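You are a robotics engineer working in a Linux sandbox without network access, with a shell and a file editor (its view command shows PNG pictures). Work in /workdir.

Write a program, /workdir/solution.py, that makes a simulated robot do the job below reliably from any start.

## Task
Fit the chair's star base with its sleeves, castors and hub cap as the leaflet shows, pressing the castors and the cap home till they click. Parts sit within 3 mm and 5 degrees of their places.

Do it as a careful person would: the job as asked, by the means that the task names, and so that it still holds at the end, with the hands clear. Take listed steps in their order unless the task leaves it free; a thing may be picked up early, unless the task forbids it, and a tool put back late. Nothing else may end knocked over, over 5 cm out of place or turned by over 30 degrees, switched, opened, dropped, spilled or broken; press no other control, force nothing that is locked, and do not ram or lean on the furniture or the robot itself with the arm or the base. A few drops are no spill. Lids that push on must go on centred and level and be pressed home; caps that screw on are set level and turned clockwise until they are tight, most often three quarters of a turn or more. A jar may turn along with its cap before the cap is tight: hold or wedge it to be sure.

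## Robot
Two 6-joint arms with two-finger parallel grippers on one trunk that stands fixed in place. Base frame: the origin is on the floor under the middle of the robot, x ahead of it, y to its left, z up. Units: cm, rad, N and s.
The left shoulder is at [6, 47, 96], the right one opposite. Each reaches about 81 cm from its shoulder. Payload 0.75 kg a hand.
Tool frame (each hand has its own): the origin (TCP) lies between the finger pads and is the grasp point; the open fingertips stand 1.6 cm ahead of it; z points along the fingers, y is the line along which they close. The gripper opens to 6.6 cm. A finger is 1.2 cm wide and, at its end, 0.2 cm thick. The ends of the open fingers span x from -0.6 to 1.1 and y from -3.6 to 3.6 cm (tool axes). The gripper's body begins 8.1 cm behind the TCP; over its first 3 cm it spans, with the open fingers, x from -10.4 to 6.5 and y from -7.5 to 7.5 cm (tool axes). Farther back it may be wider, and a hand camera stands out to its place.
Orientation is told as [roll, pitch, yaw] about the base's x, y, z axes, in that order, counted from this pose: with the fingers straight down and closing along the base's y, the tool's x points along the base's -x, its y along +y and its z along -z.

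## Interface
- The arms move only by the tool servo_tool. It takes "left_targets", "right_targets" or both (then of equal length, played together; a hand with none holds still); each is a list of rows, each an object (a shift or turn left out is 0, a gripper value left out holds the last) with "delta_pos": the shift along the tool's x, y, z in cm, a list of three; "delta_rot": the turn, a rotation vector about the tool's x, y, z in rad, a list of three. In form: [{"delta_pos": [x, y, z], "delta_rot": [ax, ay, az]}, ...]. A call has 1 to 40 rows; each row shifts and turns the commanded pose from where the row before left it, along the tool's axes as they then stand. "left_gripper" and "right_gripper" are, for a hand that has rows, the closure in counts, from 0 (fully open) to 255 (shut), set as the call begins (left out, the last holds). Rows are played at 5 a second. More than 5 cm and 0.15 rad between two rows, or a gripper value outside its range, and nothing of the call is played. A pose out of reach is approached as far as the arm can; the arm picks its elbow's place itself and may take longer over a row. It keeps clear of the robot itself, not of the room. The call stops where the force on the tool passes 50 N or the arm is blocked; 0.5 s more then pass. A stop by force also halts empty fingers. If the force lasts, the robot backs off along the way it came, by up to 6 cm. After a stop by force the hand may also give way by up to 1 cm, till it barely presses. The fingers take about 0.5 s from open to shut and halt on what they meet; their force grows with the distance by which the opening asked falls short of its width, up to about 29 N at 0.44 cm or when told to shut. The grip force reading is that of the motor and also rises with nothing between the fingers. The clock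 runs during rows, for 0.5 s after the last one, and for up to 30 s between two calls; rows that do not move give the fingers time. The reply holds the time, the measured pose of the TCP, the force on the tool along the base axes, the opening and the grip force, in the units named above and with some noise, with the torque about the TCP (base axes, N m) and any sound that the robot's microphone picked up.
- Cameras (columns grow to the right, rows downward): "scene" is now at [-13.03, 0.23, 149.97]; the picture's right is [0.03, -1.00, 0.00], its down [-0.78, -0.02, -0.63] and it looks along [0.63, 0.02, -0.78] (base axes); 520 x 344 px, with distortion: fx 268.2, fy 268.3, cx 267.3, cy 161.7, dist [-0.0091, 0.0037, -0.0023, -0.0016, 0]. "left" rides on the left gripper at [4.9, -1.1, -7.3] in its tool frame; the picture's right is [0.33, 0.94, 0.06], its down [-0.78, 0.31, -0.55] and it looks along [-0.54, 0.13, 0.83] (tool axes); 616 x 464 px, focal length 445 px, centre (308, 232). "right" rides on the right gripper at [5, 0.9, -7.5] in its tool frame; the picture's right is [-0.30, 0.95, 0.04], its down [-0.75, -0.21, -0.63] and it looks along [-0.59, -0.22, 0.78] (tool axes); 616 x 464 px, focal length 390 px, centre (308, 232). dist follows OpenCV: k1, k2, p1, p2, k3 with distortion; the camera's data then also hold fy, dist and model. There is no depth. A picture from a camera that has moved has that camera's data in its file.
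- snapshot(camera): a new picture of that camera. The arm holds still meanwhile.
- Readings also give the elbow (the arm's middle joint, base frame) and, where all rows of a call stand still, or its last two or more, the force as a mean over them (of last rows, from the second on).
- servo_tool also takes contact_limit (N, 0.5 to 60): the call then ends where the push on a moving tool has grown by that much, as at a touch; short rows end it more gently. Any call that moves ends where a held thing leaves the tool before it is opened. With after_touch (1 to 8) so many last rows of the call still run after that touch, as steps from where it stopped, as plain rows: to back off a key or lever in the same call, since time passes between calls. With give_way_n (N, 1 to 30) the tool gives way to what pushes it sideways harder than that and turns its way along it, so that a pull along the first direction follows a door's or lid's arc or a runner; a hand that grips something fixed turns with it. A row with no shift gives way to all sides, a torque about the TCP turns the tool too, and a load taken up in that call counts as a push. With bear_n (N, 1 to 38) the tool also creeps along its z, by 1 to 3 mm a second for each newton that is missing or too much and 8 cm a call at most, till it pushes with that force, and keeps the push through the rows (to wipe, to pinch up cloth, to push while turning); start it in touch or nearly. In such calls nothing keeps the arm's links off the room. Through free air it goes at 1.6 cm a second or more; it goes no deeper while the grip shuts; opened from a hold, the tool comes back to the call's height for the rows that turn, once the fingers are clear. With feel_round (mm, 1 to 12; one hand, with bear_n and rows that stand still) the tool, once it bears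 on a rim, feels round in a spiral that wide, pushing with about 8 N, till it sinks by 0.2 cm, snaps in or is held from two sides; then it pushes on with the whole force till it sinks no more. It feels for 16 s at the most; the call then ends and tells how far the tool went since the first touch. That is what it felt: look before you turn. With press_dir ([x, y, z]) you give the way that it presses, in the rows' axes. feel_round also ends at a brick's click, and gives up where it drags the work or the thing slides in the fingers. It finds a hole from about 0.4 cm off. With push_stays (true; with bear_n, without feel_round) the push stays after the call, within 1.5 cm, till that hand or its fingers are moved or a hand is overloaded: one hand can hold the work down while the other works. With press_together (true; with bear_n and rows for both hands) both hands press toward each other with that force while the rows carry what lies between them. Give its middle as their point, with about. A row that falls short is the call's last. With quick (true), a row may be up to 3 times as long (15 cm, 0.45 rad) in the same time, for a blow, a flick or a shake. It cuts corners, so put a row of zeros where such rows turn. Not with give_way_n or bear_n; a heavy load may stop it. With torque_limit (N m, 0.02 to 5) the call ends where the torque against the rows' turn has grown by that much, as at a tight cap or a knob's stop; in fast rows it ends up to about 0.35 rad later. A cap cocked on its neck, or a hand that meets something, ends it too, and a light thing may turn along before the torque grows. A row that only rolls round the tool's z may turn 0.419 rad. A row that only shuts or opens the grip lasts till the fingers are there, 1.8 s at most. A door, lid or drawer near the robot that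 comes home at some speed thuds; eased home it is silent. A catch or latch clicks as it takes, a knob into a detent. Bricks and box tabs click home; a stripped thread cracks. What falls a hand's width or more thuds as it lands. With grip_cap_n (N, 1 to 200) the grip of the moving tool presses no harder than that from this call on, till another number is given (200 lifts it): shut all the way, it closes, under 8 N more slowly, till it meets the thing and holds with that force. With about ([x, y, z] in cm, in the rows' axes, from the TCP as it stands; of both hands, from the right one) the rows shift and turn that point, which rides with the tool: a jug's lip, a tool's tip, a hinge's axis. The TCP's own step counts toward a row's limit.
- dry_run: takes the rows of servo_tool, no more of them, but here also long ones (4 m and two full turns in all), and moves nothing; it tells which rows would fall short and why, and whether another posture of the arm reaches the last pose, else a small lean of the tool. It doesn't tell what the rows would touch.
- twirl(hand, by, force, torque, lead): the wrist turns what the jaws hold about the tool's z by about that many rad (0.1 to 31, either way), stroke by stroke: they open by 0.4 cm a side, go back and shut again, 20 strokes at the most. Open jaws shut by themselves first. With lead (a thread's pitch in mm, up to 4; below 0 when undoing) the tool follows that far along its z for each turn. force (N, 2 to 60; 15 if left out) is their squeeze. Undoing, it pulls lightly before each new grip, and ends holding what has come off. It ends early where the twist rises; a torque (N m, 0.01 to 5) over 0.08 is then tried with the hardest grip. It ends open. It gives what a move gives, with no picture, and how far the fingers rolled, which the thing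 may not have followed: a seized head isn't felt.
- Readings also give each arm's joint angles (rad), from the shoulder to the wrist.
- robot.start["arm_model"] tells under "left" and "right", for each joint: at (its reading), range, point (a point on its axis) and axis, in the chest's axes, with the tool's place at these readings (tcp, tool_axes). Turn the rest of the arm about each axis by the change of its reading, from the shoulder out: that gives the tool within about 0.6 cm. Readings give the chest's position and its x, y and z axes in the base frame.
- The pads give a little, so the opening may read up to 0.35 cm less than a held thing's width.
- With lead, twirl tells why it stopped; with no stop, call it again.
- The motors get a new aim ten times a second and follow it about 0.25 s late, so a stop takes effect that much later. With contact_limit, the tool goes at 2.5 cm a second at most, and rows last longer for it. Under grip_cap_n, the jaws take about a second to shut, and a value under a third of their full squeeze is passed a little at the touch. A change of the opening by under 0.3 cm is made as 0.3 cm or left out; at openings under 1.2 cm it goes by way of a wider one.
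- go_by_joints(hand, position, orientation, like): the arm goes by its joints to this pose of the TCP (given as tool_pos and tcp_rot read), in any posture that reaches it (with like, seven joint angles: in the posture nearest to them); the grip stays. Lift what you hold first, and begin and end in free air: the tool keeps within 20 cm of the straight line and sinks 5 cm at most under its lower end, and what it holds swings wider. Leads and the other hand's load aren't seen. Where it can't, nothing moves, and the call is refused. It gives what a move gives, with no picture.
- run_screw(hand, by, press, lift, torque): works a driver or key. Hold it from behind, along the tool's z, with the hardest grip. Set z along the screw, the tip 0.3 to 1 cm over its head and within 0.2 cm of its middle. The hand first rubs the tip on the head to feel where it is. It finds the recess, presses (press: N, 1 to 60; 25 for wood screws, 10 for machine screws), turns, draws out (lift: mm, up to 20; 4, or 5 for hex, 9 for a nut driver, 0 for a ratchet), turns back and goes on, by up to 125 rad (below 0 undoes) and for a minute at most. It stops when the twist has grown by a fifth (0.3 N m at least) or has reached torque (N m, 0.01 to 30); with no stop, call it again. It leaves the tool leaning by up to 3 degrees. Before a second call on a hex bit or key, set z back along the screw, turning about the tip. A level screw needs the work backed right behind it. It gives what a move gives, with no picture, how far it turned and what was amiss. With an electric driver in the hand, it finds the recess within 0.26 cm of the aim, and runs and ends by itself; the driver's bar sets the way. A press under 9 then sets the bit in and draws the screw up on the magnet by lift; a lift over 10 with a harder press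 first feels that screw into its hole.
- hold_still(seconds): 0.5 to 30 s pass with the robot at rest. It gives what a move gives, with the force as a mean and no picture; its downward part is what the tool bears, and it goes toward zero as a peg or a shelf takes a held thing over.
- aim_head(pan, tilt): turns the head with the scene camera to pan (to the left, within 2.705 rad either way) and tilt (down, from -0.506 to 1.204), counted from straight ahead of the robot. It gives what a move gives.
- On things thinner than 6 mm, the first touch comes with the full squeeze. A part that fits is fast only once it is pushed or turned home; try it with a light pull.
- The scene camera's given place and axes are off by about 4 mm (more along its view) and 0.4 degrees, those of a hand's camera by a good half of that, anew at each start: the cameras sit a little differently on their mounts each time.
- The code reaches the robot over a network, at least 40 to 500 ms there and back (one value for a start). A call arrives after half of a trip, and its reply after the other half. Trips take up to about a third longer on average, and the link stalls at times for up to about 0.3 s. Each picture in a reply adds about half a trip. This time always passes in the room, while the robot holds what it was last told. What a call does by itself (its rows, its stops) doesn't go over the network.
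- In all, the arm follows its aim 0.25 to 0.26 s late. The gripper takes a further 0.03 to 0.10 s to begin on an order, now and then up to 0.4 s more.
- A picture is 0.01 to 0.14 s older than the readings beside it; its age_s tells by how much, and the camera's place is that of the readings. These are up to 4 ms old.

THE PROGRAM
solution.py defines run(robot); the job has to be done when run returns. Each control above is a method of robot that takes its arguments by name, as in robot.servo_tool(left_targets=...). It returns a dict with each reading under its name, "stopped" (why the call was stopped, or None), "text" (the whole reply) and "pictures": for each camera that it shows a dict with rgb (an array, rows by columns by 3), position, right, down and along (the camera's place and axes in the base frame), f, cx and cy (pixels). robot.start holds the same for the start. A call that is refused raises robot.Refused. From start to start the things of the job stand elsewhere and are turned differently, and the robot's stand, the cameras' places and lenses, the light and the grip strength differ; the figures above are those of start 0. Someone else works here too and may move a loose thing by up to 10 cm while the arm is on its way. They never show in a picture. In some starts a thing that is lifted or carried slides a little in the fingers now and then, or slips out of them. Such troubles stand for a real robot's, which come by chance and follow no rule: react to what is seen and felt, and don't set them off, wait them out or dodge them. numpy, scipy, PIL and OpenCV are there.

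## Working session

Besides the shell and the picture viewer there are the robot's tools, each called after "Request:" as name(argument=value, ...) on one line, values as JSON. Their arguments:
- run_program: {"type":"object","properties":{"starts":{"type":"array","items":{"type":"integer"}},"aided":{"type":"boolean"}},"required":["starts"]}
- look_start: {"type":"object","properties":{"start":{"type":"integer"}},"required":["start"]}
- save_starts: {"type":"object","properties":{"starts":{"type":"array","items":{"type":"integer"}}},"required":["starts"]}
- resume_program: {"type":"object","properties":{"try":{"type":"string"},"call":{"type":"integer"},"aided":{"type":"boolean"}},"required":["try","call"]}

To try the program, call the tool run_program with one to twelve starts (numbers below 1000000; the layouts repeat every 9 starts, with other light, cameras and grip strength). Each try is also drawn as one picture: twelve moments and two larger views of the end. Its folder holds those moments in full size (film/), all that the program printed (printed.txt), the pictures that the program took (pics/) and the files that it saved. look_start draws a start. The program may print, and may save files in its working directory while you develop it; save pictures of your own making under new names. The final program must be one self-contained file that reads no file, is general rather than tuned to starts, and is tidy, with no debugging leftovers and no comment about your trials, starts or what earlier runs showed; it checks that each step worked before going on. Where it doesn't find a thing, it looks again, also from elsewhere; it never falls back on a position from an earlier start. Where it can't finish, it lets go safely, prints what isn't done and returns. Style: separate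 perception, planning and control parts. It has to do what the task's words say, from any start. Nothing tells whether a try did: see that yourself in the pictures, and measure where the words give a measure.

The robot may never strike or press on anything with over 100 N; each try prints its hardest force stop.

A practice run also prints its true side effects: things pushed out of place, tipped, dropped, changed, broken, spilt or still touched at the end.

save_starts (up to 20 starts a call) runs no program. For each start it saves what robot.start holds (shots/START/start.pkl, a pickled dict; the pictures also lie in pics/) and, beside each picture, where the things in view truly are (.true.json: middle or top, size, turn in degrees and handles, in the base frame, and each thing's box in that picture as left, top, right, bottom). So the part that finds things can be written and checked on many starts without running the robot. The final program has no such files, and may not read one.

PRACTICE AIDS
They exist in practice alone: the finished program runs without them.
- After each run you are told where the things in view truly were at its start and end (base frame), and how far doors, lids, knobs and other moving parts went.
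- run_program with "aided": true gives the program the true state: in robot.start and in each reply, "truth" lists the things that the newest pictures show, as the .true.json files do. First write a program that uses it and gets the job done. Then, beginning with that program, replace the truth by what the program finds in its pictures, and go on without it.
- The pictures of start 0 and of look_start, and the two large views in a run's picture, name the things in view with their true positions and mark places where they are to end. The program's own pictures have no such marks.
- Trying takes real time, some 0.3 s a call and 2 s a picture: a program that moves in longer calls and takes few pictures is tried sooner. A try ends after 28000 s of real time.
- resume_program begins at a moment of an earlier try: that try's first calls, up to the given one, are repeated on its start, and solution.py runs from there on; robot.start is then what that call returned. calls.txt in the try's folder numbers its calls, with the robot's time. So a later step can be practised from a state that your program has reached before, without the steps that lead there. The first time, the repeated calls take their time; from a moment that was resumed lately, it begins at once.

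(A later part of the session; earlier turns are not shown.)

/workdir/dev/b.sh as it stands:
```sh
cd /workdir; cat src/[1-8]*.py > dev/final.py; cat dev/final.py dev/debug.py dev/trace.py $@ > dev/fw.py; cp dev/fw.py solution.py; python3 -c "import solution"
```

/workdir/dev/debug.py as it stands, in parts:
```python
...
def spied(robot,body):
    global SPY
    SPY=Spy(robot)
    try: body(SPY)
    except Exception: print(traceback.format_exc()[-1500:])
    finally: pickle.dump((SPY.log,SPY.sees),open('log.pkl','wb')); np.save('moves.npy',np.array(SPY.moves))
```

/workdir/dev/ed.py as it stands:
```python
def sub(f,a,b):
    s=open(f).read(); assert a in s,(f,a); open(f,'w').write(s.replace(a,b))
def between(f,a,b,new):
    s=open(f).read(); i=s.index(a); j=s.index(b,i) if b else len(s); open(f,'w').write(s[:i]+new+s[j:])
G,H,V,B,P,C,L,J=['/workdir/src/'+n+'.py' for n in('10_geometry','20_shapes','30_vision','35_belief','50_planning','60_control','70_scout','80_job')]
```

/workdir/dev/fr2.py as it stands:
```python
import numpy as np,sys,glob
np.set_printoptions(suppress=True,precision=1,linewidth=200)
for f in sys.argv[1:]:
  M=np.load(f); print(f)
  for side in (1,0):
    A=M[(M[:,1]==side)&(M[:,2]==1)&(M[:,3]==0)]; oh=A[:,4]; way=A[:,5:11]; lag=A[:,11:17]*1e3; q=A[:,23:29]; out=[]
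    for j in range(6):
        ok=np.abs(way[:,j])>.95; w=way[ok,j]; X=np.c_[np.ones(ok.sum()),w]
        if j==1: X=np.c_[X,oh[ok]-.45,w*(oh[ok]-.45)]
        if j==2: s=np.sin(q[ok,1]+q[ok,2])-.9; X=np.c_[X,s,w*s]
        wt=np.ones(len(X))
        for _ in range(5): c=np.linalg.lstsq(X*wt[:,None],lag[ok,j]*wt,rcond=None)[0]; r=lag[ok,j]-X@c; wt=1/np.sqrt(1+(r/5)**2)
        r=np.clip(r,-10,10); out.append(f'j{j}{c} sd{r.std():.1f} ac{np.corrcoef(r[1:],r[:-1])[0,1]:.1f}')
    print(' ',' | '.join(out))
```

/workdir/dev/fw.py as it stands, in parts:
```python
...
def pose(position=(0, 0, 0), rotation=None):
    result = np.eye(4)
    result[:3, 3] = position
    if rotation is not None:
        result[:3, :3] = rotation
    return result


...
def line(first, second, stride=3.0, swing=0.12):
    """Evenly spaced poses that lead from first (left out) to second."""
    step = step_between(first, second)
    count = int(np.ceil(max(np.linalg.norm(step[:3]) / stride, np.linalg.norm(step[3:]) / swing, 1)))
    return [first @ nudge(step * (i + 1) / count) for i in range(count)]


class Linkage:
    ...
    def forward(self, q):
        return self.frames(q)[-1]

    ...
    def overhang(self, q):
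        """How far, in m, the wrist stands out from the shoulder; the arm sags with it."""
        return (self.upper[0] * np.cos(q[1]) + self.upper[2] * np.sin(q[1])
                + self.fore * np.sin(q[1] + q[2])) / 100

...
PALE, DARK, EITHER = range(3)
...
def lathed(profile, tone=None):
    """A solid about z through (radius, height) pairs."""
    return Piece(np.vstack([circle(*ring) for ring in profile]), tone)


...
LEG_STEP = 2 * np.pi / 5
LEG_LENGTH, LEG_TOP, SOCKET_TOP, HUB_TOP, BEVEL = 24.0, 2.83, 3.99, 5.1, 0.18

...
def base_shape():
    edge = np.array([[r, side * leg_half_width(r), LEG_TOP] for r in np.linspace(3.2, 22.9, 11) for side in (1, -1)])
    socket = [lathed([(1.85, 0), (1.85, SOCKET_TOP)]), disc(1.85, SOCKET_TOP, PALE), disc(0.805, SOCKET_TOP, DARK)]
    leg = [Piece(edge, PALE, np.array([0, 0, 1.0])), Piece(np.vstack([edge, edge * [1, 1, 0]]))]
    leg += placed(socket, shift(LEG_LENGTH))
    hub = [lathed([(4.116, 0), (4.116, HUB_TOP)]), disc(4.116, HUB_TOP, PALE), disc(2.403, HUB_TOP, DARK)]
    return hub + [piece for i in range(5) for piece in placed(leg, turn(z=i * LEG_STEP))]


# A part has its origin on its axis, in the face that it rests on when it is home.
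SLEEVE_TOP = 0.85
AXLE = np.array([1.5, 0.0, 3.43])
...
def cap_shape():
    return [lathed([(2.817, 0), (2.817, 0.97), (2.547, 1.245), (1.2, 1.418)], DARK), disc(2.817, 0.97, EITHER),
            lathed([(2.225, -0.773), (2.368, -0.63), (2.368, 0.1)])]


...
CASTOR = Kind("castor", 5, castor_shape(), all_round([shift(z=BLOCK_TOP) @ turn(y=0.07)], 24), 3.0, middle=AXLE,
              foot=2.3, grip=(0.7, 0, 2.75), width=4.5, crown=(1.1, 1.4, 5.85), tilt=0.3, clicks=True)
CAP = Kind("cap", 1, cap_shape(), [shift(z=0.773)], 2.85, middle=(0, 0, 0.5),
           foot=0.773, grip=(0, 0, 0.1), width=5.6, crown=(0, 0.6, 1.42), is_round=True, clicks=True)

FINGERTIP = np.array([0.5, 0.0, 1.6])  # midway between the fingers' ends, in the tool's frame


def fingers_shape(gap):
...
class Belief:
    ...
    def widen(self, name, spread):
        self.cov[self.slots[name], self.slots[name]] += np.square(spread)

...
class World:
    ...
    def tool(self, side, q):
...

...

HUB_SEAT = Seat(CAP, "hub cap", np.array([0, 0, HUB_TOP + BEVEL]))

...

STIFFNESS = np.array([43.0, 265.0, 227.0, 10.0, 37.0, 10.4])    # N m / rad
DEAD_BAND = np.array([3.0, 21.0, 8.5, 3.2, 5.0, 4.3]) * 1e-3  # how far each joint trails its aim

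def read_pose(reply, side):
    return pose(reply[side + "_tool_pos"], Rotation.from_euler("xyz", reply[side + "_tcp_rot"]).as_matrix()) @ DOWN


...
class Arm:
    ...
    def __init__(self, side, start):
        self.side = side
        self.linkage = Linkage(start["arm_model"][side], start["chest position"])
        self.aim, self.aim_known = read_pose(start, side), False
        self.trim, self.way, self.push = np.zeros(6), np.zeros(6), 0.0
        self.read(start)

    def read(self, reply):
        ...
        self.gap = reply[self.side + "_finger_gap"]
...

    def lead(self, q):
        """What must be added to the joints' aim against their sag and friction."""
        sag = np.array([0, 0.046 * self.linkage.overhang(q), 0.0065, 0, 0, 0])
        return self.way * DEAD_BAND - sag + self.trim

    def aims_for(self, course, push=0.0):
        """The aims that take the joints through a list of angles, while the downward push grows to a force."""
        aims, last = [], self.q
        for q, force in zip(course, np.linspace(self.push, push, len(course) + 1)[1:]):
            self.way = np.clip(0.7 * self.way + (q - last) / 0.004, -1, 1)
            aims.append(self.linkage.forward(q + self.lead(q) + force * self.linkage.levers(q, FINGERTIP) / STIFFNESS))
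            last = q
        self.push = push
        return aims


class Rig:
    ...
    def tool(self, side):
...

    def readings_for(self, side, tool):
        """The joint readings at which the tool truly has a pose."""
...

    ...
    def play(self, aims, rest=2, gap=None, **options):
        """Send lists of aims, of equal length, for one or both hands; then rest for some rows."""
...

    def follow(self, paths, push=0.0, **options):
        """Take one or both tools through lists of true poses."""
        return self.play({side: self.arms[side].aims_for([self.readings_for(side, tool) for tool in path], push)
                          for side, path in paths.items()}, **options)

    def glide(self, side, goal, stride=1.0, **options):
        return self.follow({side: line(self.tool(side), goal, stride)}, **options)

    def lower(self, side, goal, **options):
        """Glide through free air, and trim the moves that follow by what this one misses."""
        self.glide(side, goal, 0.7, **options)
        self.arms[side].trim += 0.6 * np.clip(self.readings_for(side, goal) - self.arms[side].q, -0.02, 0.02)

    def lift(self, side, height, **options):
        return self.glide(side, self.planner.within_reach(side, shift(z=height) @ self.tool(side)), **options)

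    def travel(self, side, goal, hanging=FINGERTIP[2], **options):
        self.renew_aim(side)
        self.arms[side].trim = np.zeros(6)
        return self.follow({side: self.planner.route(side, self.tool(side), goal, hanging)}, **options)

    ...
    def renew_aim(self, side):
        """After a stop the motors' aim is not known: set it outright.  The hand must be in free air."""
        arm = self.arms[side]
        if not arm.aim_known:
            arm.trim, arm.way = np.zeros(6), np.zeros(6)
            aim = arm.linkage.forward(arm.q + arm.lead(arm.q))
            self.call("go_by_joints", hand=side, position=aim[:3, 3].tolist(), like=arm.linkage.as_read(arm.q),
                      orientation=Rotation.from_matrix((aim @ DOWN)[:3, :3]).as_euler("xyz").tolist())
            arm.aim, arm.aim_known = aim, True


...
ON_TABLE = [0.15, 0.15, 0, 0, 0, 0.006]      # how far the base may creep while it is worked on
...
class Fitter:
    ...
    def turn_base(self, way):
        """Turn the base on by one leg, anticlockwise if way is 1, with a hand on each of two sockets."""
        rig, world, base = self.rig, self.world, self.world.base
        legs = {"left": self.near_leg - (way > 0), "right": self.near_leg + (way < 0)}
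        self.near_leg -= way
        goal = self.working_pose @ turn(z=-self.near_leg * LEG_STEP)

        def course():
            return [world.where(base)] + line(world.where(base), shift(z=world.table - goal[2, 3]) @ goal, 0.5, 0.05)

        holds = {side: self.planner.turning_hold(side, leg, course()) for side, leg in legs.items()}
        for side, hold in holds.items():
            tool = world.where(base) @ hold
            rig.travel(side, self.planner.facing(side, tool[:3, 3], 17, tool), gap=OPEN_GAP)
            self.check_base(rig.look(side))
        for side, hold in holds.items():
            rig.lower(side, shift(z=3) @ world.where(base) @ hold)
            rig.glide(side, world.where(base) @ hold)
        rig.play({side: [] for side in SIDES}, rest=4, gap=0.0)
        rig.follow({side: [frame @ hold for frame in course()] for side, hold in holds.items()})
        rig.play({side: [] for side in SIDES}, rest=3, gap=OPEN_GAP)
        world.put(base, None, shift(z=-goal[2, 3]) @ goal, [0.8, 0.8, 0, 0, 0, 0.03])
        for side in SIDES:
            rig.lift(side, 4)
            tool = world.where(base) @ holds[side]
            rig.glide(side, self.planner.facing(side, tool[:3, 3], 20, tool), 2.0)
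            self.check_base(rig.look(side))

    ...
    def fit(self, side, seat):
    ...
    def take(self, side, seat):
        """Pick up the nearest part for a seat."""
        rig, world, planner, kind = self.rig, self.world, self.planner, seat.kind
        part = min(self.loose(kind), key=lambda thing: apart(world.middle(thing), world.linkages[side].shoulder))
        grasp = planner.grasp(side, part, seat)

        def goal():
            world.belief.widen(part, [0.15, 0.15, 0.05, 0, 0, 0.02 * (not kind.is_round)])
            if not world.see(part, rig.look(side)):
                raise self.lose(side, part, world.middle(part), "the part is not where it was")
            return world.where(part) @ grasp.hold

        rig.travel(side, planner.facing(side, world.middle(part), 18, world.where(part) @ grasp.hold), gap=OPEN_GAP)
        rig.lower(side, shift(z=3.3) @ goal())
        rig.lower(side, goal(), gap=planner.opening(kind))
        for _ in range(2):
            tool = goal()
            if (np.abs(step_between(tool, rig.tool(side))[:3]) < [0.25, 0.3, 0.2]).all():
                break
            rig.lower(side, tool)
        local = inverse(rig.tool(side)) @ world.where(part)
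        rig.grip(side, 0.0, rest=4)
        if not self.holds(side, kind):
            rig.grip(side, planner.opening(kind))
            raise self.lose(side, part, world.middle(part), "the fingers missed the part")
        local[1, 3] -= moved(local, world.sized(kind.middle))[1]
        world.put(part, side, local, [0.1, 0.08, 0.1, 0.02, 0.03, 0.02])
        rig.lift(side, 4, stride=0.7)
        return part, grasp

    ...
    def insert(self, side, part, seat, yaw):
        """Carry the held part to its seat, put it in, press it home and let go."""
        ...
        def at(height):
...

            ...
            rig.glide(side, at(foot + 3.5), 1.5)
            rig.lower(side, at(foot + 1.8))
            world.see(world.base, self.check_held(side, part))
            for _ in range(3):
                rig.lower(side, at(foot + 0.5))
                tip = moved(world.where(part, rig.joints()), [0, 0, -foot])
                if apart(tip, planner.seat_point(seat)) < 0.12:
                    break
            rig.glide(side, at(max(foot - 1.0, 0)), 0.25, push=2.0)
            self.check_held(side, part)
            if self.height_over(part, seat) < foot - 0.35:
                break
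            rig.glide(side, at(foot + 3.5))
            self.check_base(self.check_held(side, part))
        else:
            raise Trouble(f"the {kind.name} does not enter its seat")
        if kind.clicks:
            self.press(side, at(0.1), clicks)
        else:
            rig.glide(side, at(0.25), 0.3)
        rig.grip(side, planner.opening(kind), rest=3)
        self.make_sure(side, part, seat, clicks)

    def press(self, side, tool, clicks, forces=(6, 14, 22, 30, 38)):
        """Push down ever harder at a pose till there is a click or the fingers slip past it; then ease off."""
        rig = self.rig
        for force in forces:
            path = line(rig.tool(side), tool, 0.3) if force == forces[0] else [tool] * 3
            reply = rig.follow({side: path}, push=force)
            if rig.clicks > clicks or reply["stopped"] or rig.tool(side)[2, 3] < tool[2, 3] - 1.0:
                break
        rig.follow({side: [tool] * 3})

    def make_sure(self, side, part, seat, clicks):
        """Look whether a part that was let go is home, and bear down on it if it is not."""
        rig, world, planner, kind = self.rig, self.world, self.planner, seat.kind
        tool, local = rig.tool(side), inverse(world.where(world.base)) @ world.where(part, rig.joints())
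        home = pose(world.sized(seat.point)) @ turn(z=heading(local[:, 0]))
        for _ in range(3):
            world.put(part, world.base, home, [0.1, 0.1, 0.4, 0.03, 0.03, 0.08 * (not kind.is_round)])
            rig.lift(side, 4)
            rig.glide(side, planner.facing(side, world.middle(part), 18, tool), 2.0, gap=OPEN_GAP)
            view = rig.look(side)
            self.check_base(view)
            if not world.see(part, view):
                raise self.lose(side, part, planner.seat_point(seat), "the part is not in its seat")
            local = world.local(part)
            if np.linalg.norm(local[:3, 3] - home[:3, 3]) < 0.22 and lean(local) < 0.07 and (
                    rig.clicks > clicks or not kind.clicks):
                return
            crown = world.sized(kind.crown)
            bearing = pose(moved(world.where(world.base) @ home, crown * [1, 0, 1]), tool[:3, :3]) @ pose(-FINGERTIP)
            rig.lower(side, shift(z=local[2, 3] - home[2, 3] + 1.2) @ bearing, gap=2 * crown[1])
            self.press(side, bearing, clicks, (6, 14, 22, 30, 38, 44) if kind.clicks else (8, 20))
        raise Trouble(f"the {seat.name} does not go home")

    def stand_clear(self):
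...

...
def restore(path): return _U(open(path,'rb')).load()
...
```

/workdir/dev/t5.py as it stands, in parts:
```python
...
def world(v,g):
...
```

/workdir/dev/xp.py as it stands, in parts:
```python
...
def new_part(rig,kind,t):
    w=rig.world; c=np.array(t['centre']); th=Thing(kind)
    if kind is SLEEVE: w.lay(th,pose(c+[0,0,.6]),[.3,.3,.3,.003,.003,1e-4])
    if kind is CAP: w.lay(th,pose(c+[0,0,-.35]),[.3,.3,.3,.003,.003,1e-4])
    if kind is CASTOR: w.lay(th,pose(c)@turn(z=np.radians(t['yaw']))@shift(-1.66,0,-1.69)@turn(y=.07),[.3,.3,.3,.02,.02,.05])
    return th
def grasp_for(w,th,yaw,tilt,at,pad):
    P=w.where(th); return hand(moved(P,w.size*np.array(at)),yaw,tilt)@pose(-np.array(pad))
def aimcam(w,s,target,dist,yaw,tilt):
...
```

```bash
cd /workdir && python3 - <<'E'
import sys; sys.path.insert(0,'dev')
from ed import *
between(C,"STIFFNESS =","def read_pose",'''STIFFNESS = np.array([43.0, 265.0, 227.0, 10.0, 37.0, 10.4])  # of the joints, in N m / rad
# How far each joint sags from its aim, and how far it trails it: outright, and for each m of overhang.
SAG = np.array([[0, 2.2, 7.5, 0, 0, 0], [0, 50.0, 0, 0, 0, 0]]) * 1e-3
DEAD_BAND = np.array([[2.8, 6.0, 7.3, 2.5, 3.6, 3.5], [0, 31.0, 0, 0, 0, 0]]) * 1e-3
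TRIM_RATE = np.array([0.04, 0.35, 0.15, 0.04, 0.1, 0.04])


''')
sub(C,"        self.trim, self.way, self.push = np.zeros(6), np.zeros(6), 0.0\n",'''        self.way, self.push = np.zeros(6), 0.0  # each joint's sense of motion, from -1 to 1; the downward force
        self.trims = np.zeros((2, 6))           # learnt leads for joints that go backward and forward
''')
between(C,'        sag = np.array([0, 0.046',"    def aims_for",'''        load = np.array([1, self.linkage.overhang(q)])
        trim = self.trims.mean(0) + self.way * (self.trims[1] - self.trims[0]) / 2
        return self.way * (load @ DEAD_BAND) - load @ SAG + trim

    def learn(self, goal):
        """Trim the leads by what a move through free air has missed."""
        self.trims += [self.way < -0.95, self.way > 0.95] * TRIM_RATE * np.clip(goal - self.q, -0.01, 0.01)

''')
between(C,"    def follow(","    def lift(",'''    def follow(self, paths, push=0.0, **options):
        """Take one or both tools through lists of true poses."""
        courses = {side: [self.readings_for(side, tool) for tool in path] for side, path in paths.items()}
        reply = self.play({side: self.arms[side].aims_for(courses[side], push) for side in paths}, **options)
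        for side, course in courses.items():
            if len(paths) == 1 and not push and self.arms[side].aim_known:
                self.arms[side].learn(course[-1])
        return reply

    def glide(self, side, goal, stride=0.7, **options):
        return self.follow({side: line(self.tool(side), goal, stride)}, **options)

    def ease_off(self, side, tool):
        """Stop pushing at a pose, without pulling."""
        arm, q = self.arms[side], self.readings_for(side, tool)
        arm.way, arm.push = np.zeros(6), 0.0
        self.play({side: line(arm.aim, arm.linkage.forward(q + arm.lead(q)), 1.0)})

''')
sub(C,"        self.arms[side].trim = np.zeros(6)\n","")
sub(C,"arm.trim, arm.way = np.zeros(6), np.zeros(6)","arm.way = np.zeros(6)")
s=open(J).read().replace("rig.lower(","rig.glide("); open(J,'w').write(s)
sub(J,"        rig.follow({side: [tool] * 3})\n","        rig.ease_off(side, tool)\n")
sub(J,"at(max(foot - 1.0, 0))","at(max(foot - 1.0, 0.2))")
sub(J,'''        if kind.clicks:
            self.press(side, at(0.1), clicks)
        else:
            rig.glide(side, at(0.25), 0.3)''','''        if kind is CASTOR:
            self.press(side, at(0), clicks)
        else:
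            rig.glide(side, at(0.2), 0.3)''')
sub(J,"< foot - 0.35:","< foot - 0.3:")
sub(J,"tool[:3, :3]) @ pose(-FINGERTIP)","tool[:3, :3]) @ pose(-FINGER_CORNER)")
sub(J,"rig.lift(side, 4, stride=0.7)","rig.lift(side, 4)")
sub(H,"FINGERTIP = np.array([0.5, 0.0, 1.6])  # midway between the fingers' ends, in the tool's frame\n","FINGERTIP = np.array([0.5, 0.0, 1.6])      # midway between the fingers' ends, in the tool's frame\nFINGER_CORNER = np.array([1.0, 0.0, 1.6])  # their lowest point when the hand tilts forward\n")
sub(H,"(1.2, 1.418)], DARK)","(1.2, 1.418)], EITHER)")
sub(H,"foot=0.773, grip=(0, 0, 0.1)","foot=0.773, grip=(0, 0, 0.25)")
sub(H,"SLEEVE_TOP = 0.85","SLEEVE_TOP = 0.95")
sub(H,"5.1, 0.18","5.1, 0.21")
sub(P,"HUB_TOP + BEVEL]","HUB_TOP]")
E
cat > dev/res.py <<'E'

# ---- resume from a checkpoint
def _resume(robot):
    f,a=restore(CK)
    for arm in f.rig.arms.values():
        if not hasattr(arm,'trims'): arm.trims=np.zeros((2,6))
    try: BODY(f,*a)
    except Trouble as t: print('Stopped',t)
    f.stand_clear()
def run(robot): spied(robot,_resume)
E
cat > tmp/r.py <<'E'
CK='/workdir/tmp/replay/ck_391.pkl'
def BODY(f,*a): f.fit(*a)
E
bash dev/b.sh dev/res.py tmp/r.py
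```

```text
(no output)
```

Request:
resume_program(try="012_start1", call=391, aided=true)

```text
start 1: the program ran to its end; ended at 915 s after 46 calls; force stops 0; side effects: none; picture: runs/013_start1/film.png
truly, at the start (base frame, cm): star base middle [53.3, 0.7, 76.1], turned -89.0 degrees; castor sleeve middle [30.2, 37.1, 76.3], turned -73.0 degrees; castor sleeve middle [38.7, 36.6, 76.3], turned -106.0 degrees; castor sleeve middle [42.5, 36.0, 76.3], turned -102.0 degrees; castor sleeve middle [46.5, 36.5, 76.3], turned -82.0 degrees; castor sleeve middle [53.0, 35.9, 76.3], turned -72.0 degrees; twin castor middle [35.0, -36.2, 78.2], turned 0.0 degrees; twin castor middle [35.1, -45.9, 78.2], turned 0.0 degrees; twin castor middle [45.0, -36.2, 78.2], turned 0.0 degrees; twin castor middle [45.1, -45.8, 78.2], turned 0.0 degrees; twin castor middle [55.1, -36.1, 78.2], turned 0.0 degrees; hub cap middle [38.4, 51.4, 74.6], turned 106.0 degrees
truly, at the end (base frame, cm): star base middle [49.7, 2.1, 76.1], turned -90.0 degrees; castor sleeve middle [72.1, -12.3, 77.1], turned 108.0 degrees; twin castor middle [70.4, 16.7, 80.6], turned 178.0 degrees; twin castor middle [43.8, 24.0, 80.6], turned -112.0 degrees; twin castor middle [45.8, -20.5, 80.6], turned 34.0 degrees; twin castor middle [71.6, -10.8, 80.6], turned 105.0 degrees; twin castor middle [28.1, 3.3, 80.6], turned 66.0 degrees; hub cap middle [52.1, 2.1, 79.1], turned -59.0 degrees
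e left ok 0.91 222 step [ 0.05 -0.03 -0.13] [-1.4 -1.   0. ] at [52.37  1.77 78.78] yaw -164.3 local [ 0.05 -0.01  5.29] up [-1.34  1.03]
[25 866s]    left 12 to [52.5  1.6 83.3] err [-0.1   0.08 -0.32] rot 0.2  F [-6.  6.  1.] gap 1.22
[26 868s]    left 3 to [52.5  1.6 82.3] err [-0.08  0.1  -0.08] rot 0.5 push 6 F [ 0. -0.  9.] gap 1.22
[27 870s]    left 3 to [52.5  1.6 82.3] err [-0.21  0.25 -0.09] rot 1.0 push 14 F [ 5. -6. 12.] gap 1.22
[28 872s]    left 3 to [52.5  1.6 82.3] err [-0.26  0.29 -0.16] rot 1.3 push 22 F [ 12. -12.  19.] gap 1.22
[29 874s]   !! servo_tool  heard: snap
[29 874s]    left 3 to [52.5  1.6 82.3] err [-0.48  0.58 -0.21] rot 2.3 push 30 F [ 11. -11.  28.] gap 1.22
[31 880s]    left 6 to [52.4  1.7 86.4] err [-0.03  0.07 -0.17] rot 0.3  F [ 1. -0. -3.] gap 1.22
[32 882s]    left 5 to [46.5  6.5 83.3] err [ 0.16 -0.19  0.04] rot 0.4  F [ 6. -5. -2.] gap 6.57
[33 882s]    see base table left ok 0.62 359 step [ 0.34 -0.44 -0.  ] [-0.  -0.1  0. ] at [52.11  2.16 73.49] yaw -180.0 
[33 882s]    see cap base left ok 0.9 172 step [ 0.08 -0.08 -0.2 ] [-1.2 -1.1 -0. ] at [52.    2.22 78.71] yaw -164.3 local [ 0.1  -0.05  5.22] up [-1.34  0.83]
[34 886s]    left 10 to [52.2  2.  83.2] err [-0.12 -0.02 -0.1 ] rot 0.3  F [-7.  6.  1.] gap 1.29
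[35 888s]    left 3 to [52.2  2.  82.3] err [-0.19  0.14 -0.19] rot 1.0 push 6 F [-6.  5.  9.] gap 1.29
[37 892s]    left 6 to [52.1  2.1 86.2] err [0.02 0.05 0.  ] rot 0.4  F [ 0. -0. -3.] gap 1.29
[38 895s]    left 5 to [46.2  7.  83.3] err [ 0.04 -0.09  0.18] rot 0.2  F [ 5. -5. -2.] gap 6.57
[39 895s]    see base table left ok 0.84 284 step [ 0.08 -0.06 -0.  ] [-0.  -0.1  0.1] at [52.05  2.2  73.49] yaw -179.9 
[39 895s]    see cap base left ok 0.9 164 step [ 0.07 -0.06 -0.21] [-1.3 -1.1  0. ] at [51.97  2.24 78.7 ] yaw -164.2 local [ 0.08 -0.04  5.2 ] up [-1.43  0.9 ]
[40 899s]    left 11 to [52.2  2.1 83.2] err [-0.18  0.02 -0.28] rot 0.3  F [-7.  6.  1.] gap 1.22
[41 901s]    left 3 to [52.2  2.1 82.3] err [-0.22  0.1  -0.19] rot 0.7 push 6 F [-1.  0.  7.] gap 1.22
Stopped the hub cap does not go home
[43 906s]    left 5 to [52.1  2.  85.2] err [0.1  0.01 0.13] rot 0.4  F [ 0. -0. -3.] gap 1.22
[44 911s]    left 20 to [ 28.   42.  101.5] err [ 0.06 -0.1   0.36] rot 0.8  F [ 4. -1.  1.] gap 1.22
[45 913s]    right 5 to [ 28.1 -42.  104.4] err [ 0.09 -0.15  0.05] rot 0.5  F [ 0.  0. -3.] gap 6.61
[46 915s]    right 4 to [ 28.  -42.  101.5] err [ 0.07 -0.08 -0.03] rot 0.1  F [ 1. -0.  2.] gap 6.61
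```

```bash
cd /workdir && head -40 runs/013_start1/printed.txt | cut -c1-220; python3 dev/sh.py '013*' 3 1.0 2 4 19 24 33 39
```

```text
[0 815s] GRASP hub cap [38.41 51.52 74.82] tilt 26 yaw 120 seat yaw -44
[1 821s]    left 24 to [42.8 45.4 78.8] err [ 0.02 -0.1   0.14] rot 0.4  F [ 1. -0.  2.] gap 6.61
[2 821s]    see cap table left ok 0.97 231 step [-0.08  0.08  0.03] [-0.1 -0.2  0. ] at [38.33 51.58 74.33] yaw -0.0 
[3 826s]    left 11 to [38.5 51.4 79.5] err [ 0.04 -0.05  0.07] rot 0.3  F [ 5. -1. -3.] gap 6.61
[4 826s]    see cap table left ok 0.98 301 step [-0.05 -0.04  0.01] [-0.2 -0.  -0. ] at [38.29 51.54 74.34] yaw -0.0 
[5 829s]    left 5 to [38.4 51.3 76.3] err [-0.21  0.03  0.07] rot 0.4  F [-4.  0.  2.] gap 6.61
[6 829s]    see cap table left ok 0.94 298 step [-0.02  0.03  0.01] [-0.1  0.   0. ] at [38.27 51.57 74.35] yaw -0.0 
[8 834s]    left 6 to [38.2 51.4 80.3] err [ 0.04 -0.06 -0.04] rot 0.3  F [ 1. -0. -4.] gap 5.66
[9 834s]    see cap hand left ok 0.77 299 step [-0.04 -0.02  0.01] [ 0.   0.1 -0.1] at [38.23 51.38 78.3 ] yaw -0.1 local [0.78 0.04 1.84] up [-25.91   0.19]
[10 842s]    left 31 to [52.3  1.8 86.7] err [-0.19  0.1  -0.18] rot 0.4  F [ 1. -1.  2.] gap 5.66
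[11 842s]    see cap hand left ok 0.81 299 step [-0.02  0.02 -0.1 ] [-0.8 -0.8 -0.1] at [52.26  1.82 84.49] yaw -164.7 local [0.79 0.04 1.94] up [-26.98   0.5 ]
[11 842s]    see base table left ok 0.96 307 step [-0.03 -0.04  0.15] [-0.1  0.1 -0.3] at [52.42  1.77 73.49] yaw 179.9 
[12 844s]    left 1 to [52.3  1.9 85.3] err [-0.15  0.16 -0.42] rot 0.5  F [ 3. -2.  1.] gap 5.66
[13 846s]    left 2 to [52.3  1.9 83.6] err [-0.11  0.2  -0.15] rot 0.3  F [ 1. -1.  2.] gap 5.66
[14 846s]    see cap hand left ok 0.83 296 step [-0.01 -0.01 -0.01] [-0.3  0.1  0.2] at [52.34  1.94 81.38] yaw -164.6 local [0.8  0.05 1.95] up [-27.19   0.26]
[14 846s]    see base table left ok 0.88 299 step [-0.02 -0.02 -0.01] [-0.1  0.1  0.1] at [52.36  1.74 73.49] yaw -179.9 
[15 848s]    left 2 to [52.2  1.8 82.3] err [-0.14  0.13 -0.52] rot 0.5  F [-1.  1.  1.] gap 5.66
[16 850s]    left 1 to [52.2  1.8 82.3] err [-0.13  0.06 -0.39] rot 0.4  F [-1.  1. -2.] gap 5.66
[17 851s]    left 1 to [52.2  1.8 82.3] err [ 0.05 -0.08  0.05] rot 0.2  F [ 5. -5. -2.] gap 5.66
[18 854s]    left 5 to [52.2  1.8 81.2] err [-0.06  0.11 -0.25] rot 0.2 push 2.0 F [ 3. -3.  2.] gap 5.66
[19 854s]    see cap hand left ok 0.89 301 step [-0.01 -0.   -0.  ] [-0.2  0.1  0.1] at [52.32  1.84 78.88] yaw -164.3 local [0.8  0.06 1.95] up [-27.27   0.1 ]
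[19 854s] HEIGHT -0.03 hub cap tip [-0.04  0.11]
[20 856s]    left 1 to [52.2  1.8 81.2] err [-0.06  0.08 -0.26] rot 0.3  F [ 1. -1. -1.] gap 5.66
[22 860s]    left 6 to [52.1  1.9 85. ] err [-0.04  0.13 -0.2 ] rot 0.3  F [ 1. -0. -3.] gap 6.61
[23 862s]    left 4 to [46.4  6.5 83.3] err [-0.06  0.07 -0.  ] rot 0.3  F [ 5. -5. -3.] gap 6.61
[24 862s]    see base table left ok 0.68 284 step [-0.03 -0.05 -0.01] [-0.1 -0.1 -0. ] at [52.42  1.75 73.49] yaw -180.0 
[24 862s]    see cap base left ok 0.91 222 step [ 0.05 -0.03 -0.13] [-1.4 -1.   0. ] at [52.37  1.77 78.78] yaw -164.3 local [ 0.05 -0.01  5.29] up [-1.34  1.03]
[25 866s]    left 12 to [52.5  1.6 83.3] err [-0.1   0.08 -0.32] rot 0.2  F [-6.  6.  1.] gap 1.22
[26 868s]    left 3 to [52.5  1.6 82.3] err [-0.08  0.1  -0.08] rot 0.5 push 6 F [ 0. -0.  9.] gap 1.22
[27 870s]    left 3 to [52.5  1.6 82.3] err [-0.21  0.25 -0.09] rot 1.0 push 14 F [ 5. -6. 12.] gap 1.22
[28 872s]    left 3 to [52.5  1.6 82.3] err [-0.26  0.29 -0.16] rot 1.3 push 22 F [ 12. -12.  19.] gap 1.22
[29 874s]   !! servo_tool  heard: snap
[29 874s]    left 3 to [52.5  1.6 82.3] err [-0.48  0.58 -0.21] rot 2.3 push 30 F [ 11. -11.  28.] gap 1.22
[31 880s]    left 6 to [52.4  1.7 86.4] err [-0.03  0.07 -0.17] rot 0.3  F [ 1. -0. -3.] gap 1.22
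[32 882s]    left 5 to [46.5  6.5 83.3] err [ 0.16 -0.19  0.04] rot 0.4  F [ 6. -5. -2.] gap 6.57
[33 882s]    see base table left ok 0.62 359 step [ 0.34 -0.44 -0.  ] [-0.  -0.1  0. ] at [52.11  2.16 73.49] yaw -180.0 
[33 882s]    see cap base left ok 0.9 172 step [ 0.08 -0.08 -0.2 ] [-1.2 -1.1 -0. ] at [52.    2.22 78.71] yaw -164.3 local [ 0.1  -0.05  5.22] up [-1.34  0.83]
[34 886s]    left 10 to [52.2  2.  83.2] err [-0.12 -0.02 -0.1 ] rot 0.3  F [-7.  6.  1.] gap 1.29
[35 888s]    left 3 to [52.2  2.  82.3] err [-0.19  0.14 -0.19] rot 1.0 push 6 F [-6.  5.  9.] gap 1.29
[37 892s]    left 6 to [52.1  2.1 86.2] err [0.02 0.05 0.  ] rot 0.4  F [ 0. -0. -3.] gap 1.29
```

View /workdir/tmp/m1.png

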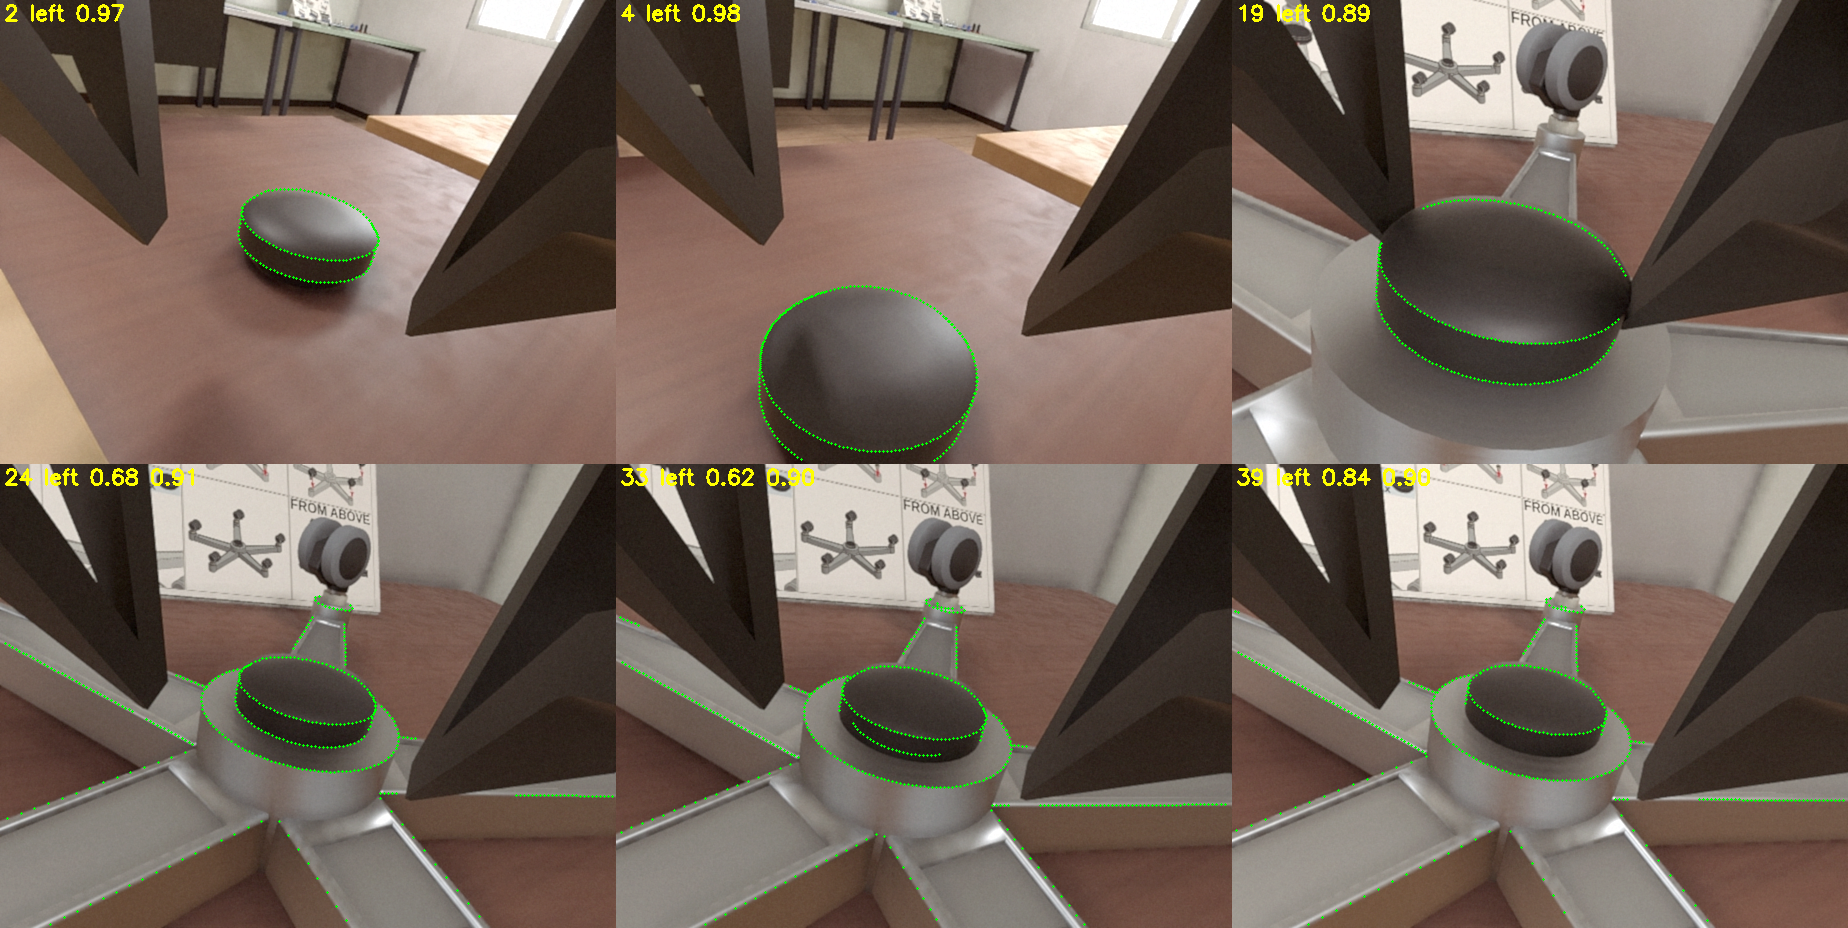

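```bash
cd /workdir && python3 - <<'E'
import sys; sys.path.insert(0,'dev')
from ed import *
sub(H,"lathed([(4.116, 0), (4.116, HUB_TOP)])","lathed([(4.116, 0), (4.116, HUB_TOP - 0.25)])")
sub(J,"        rig.ease_off(side, tool)\n","        rig.ease_off(side, tool)\n        self.world.belief.widen(self.world.base, np.multiply(ON_TABLE, force / 12))\n")
sub(J,"rig.glide(side, at(foot + 0.5))","rig.glide(side, at(foot + 0.6), 0.35)")
E
bash dev/b.sh
```

```text
(no output)
```

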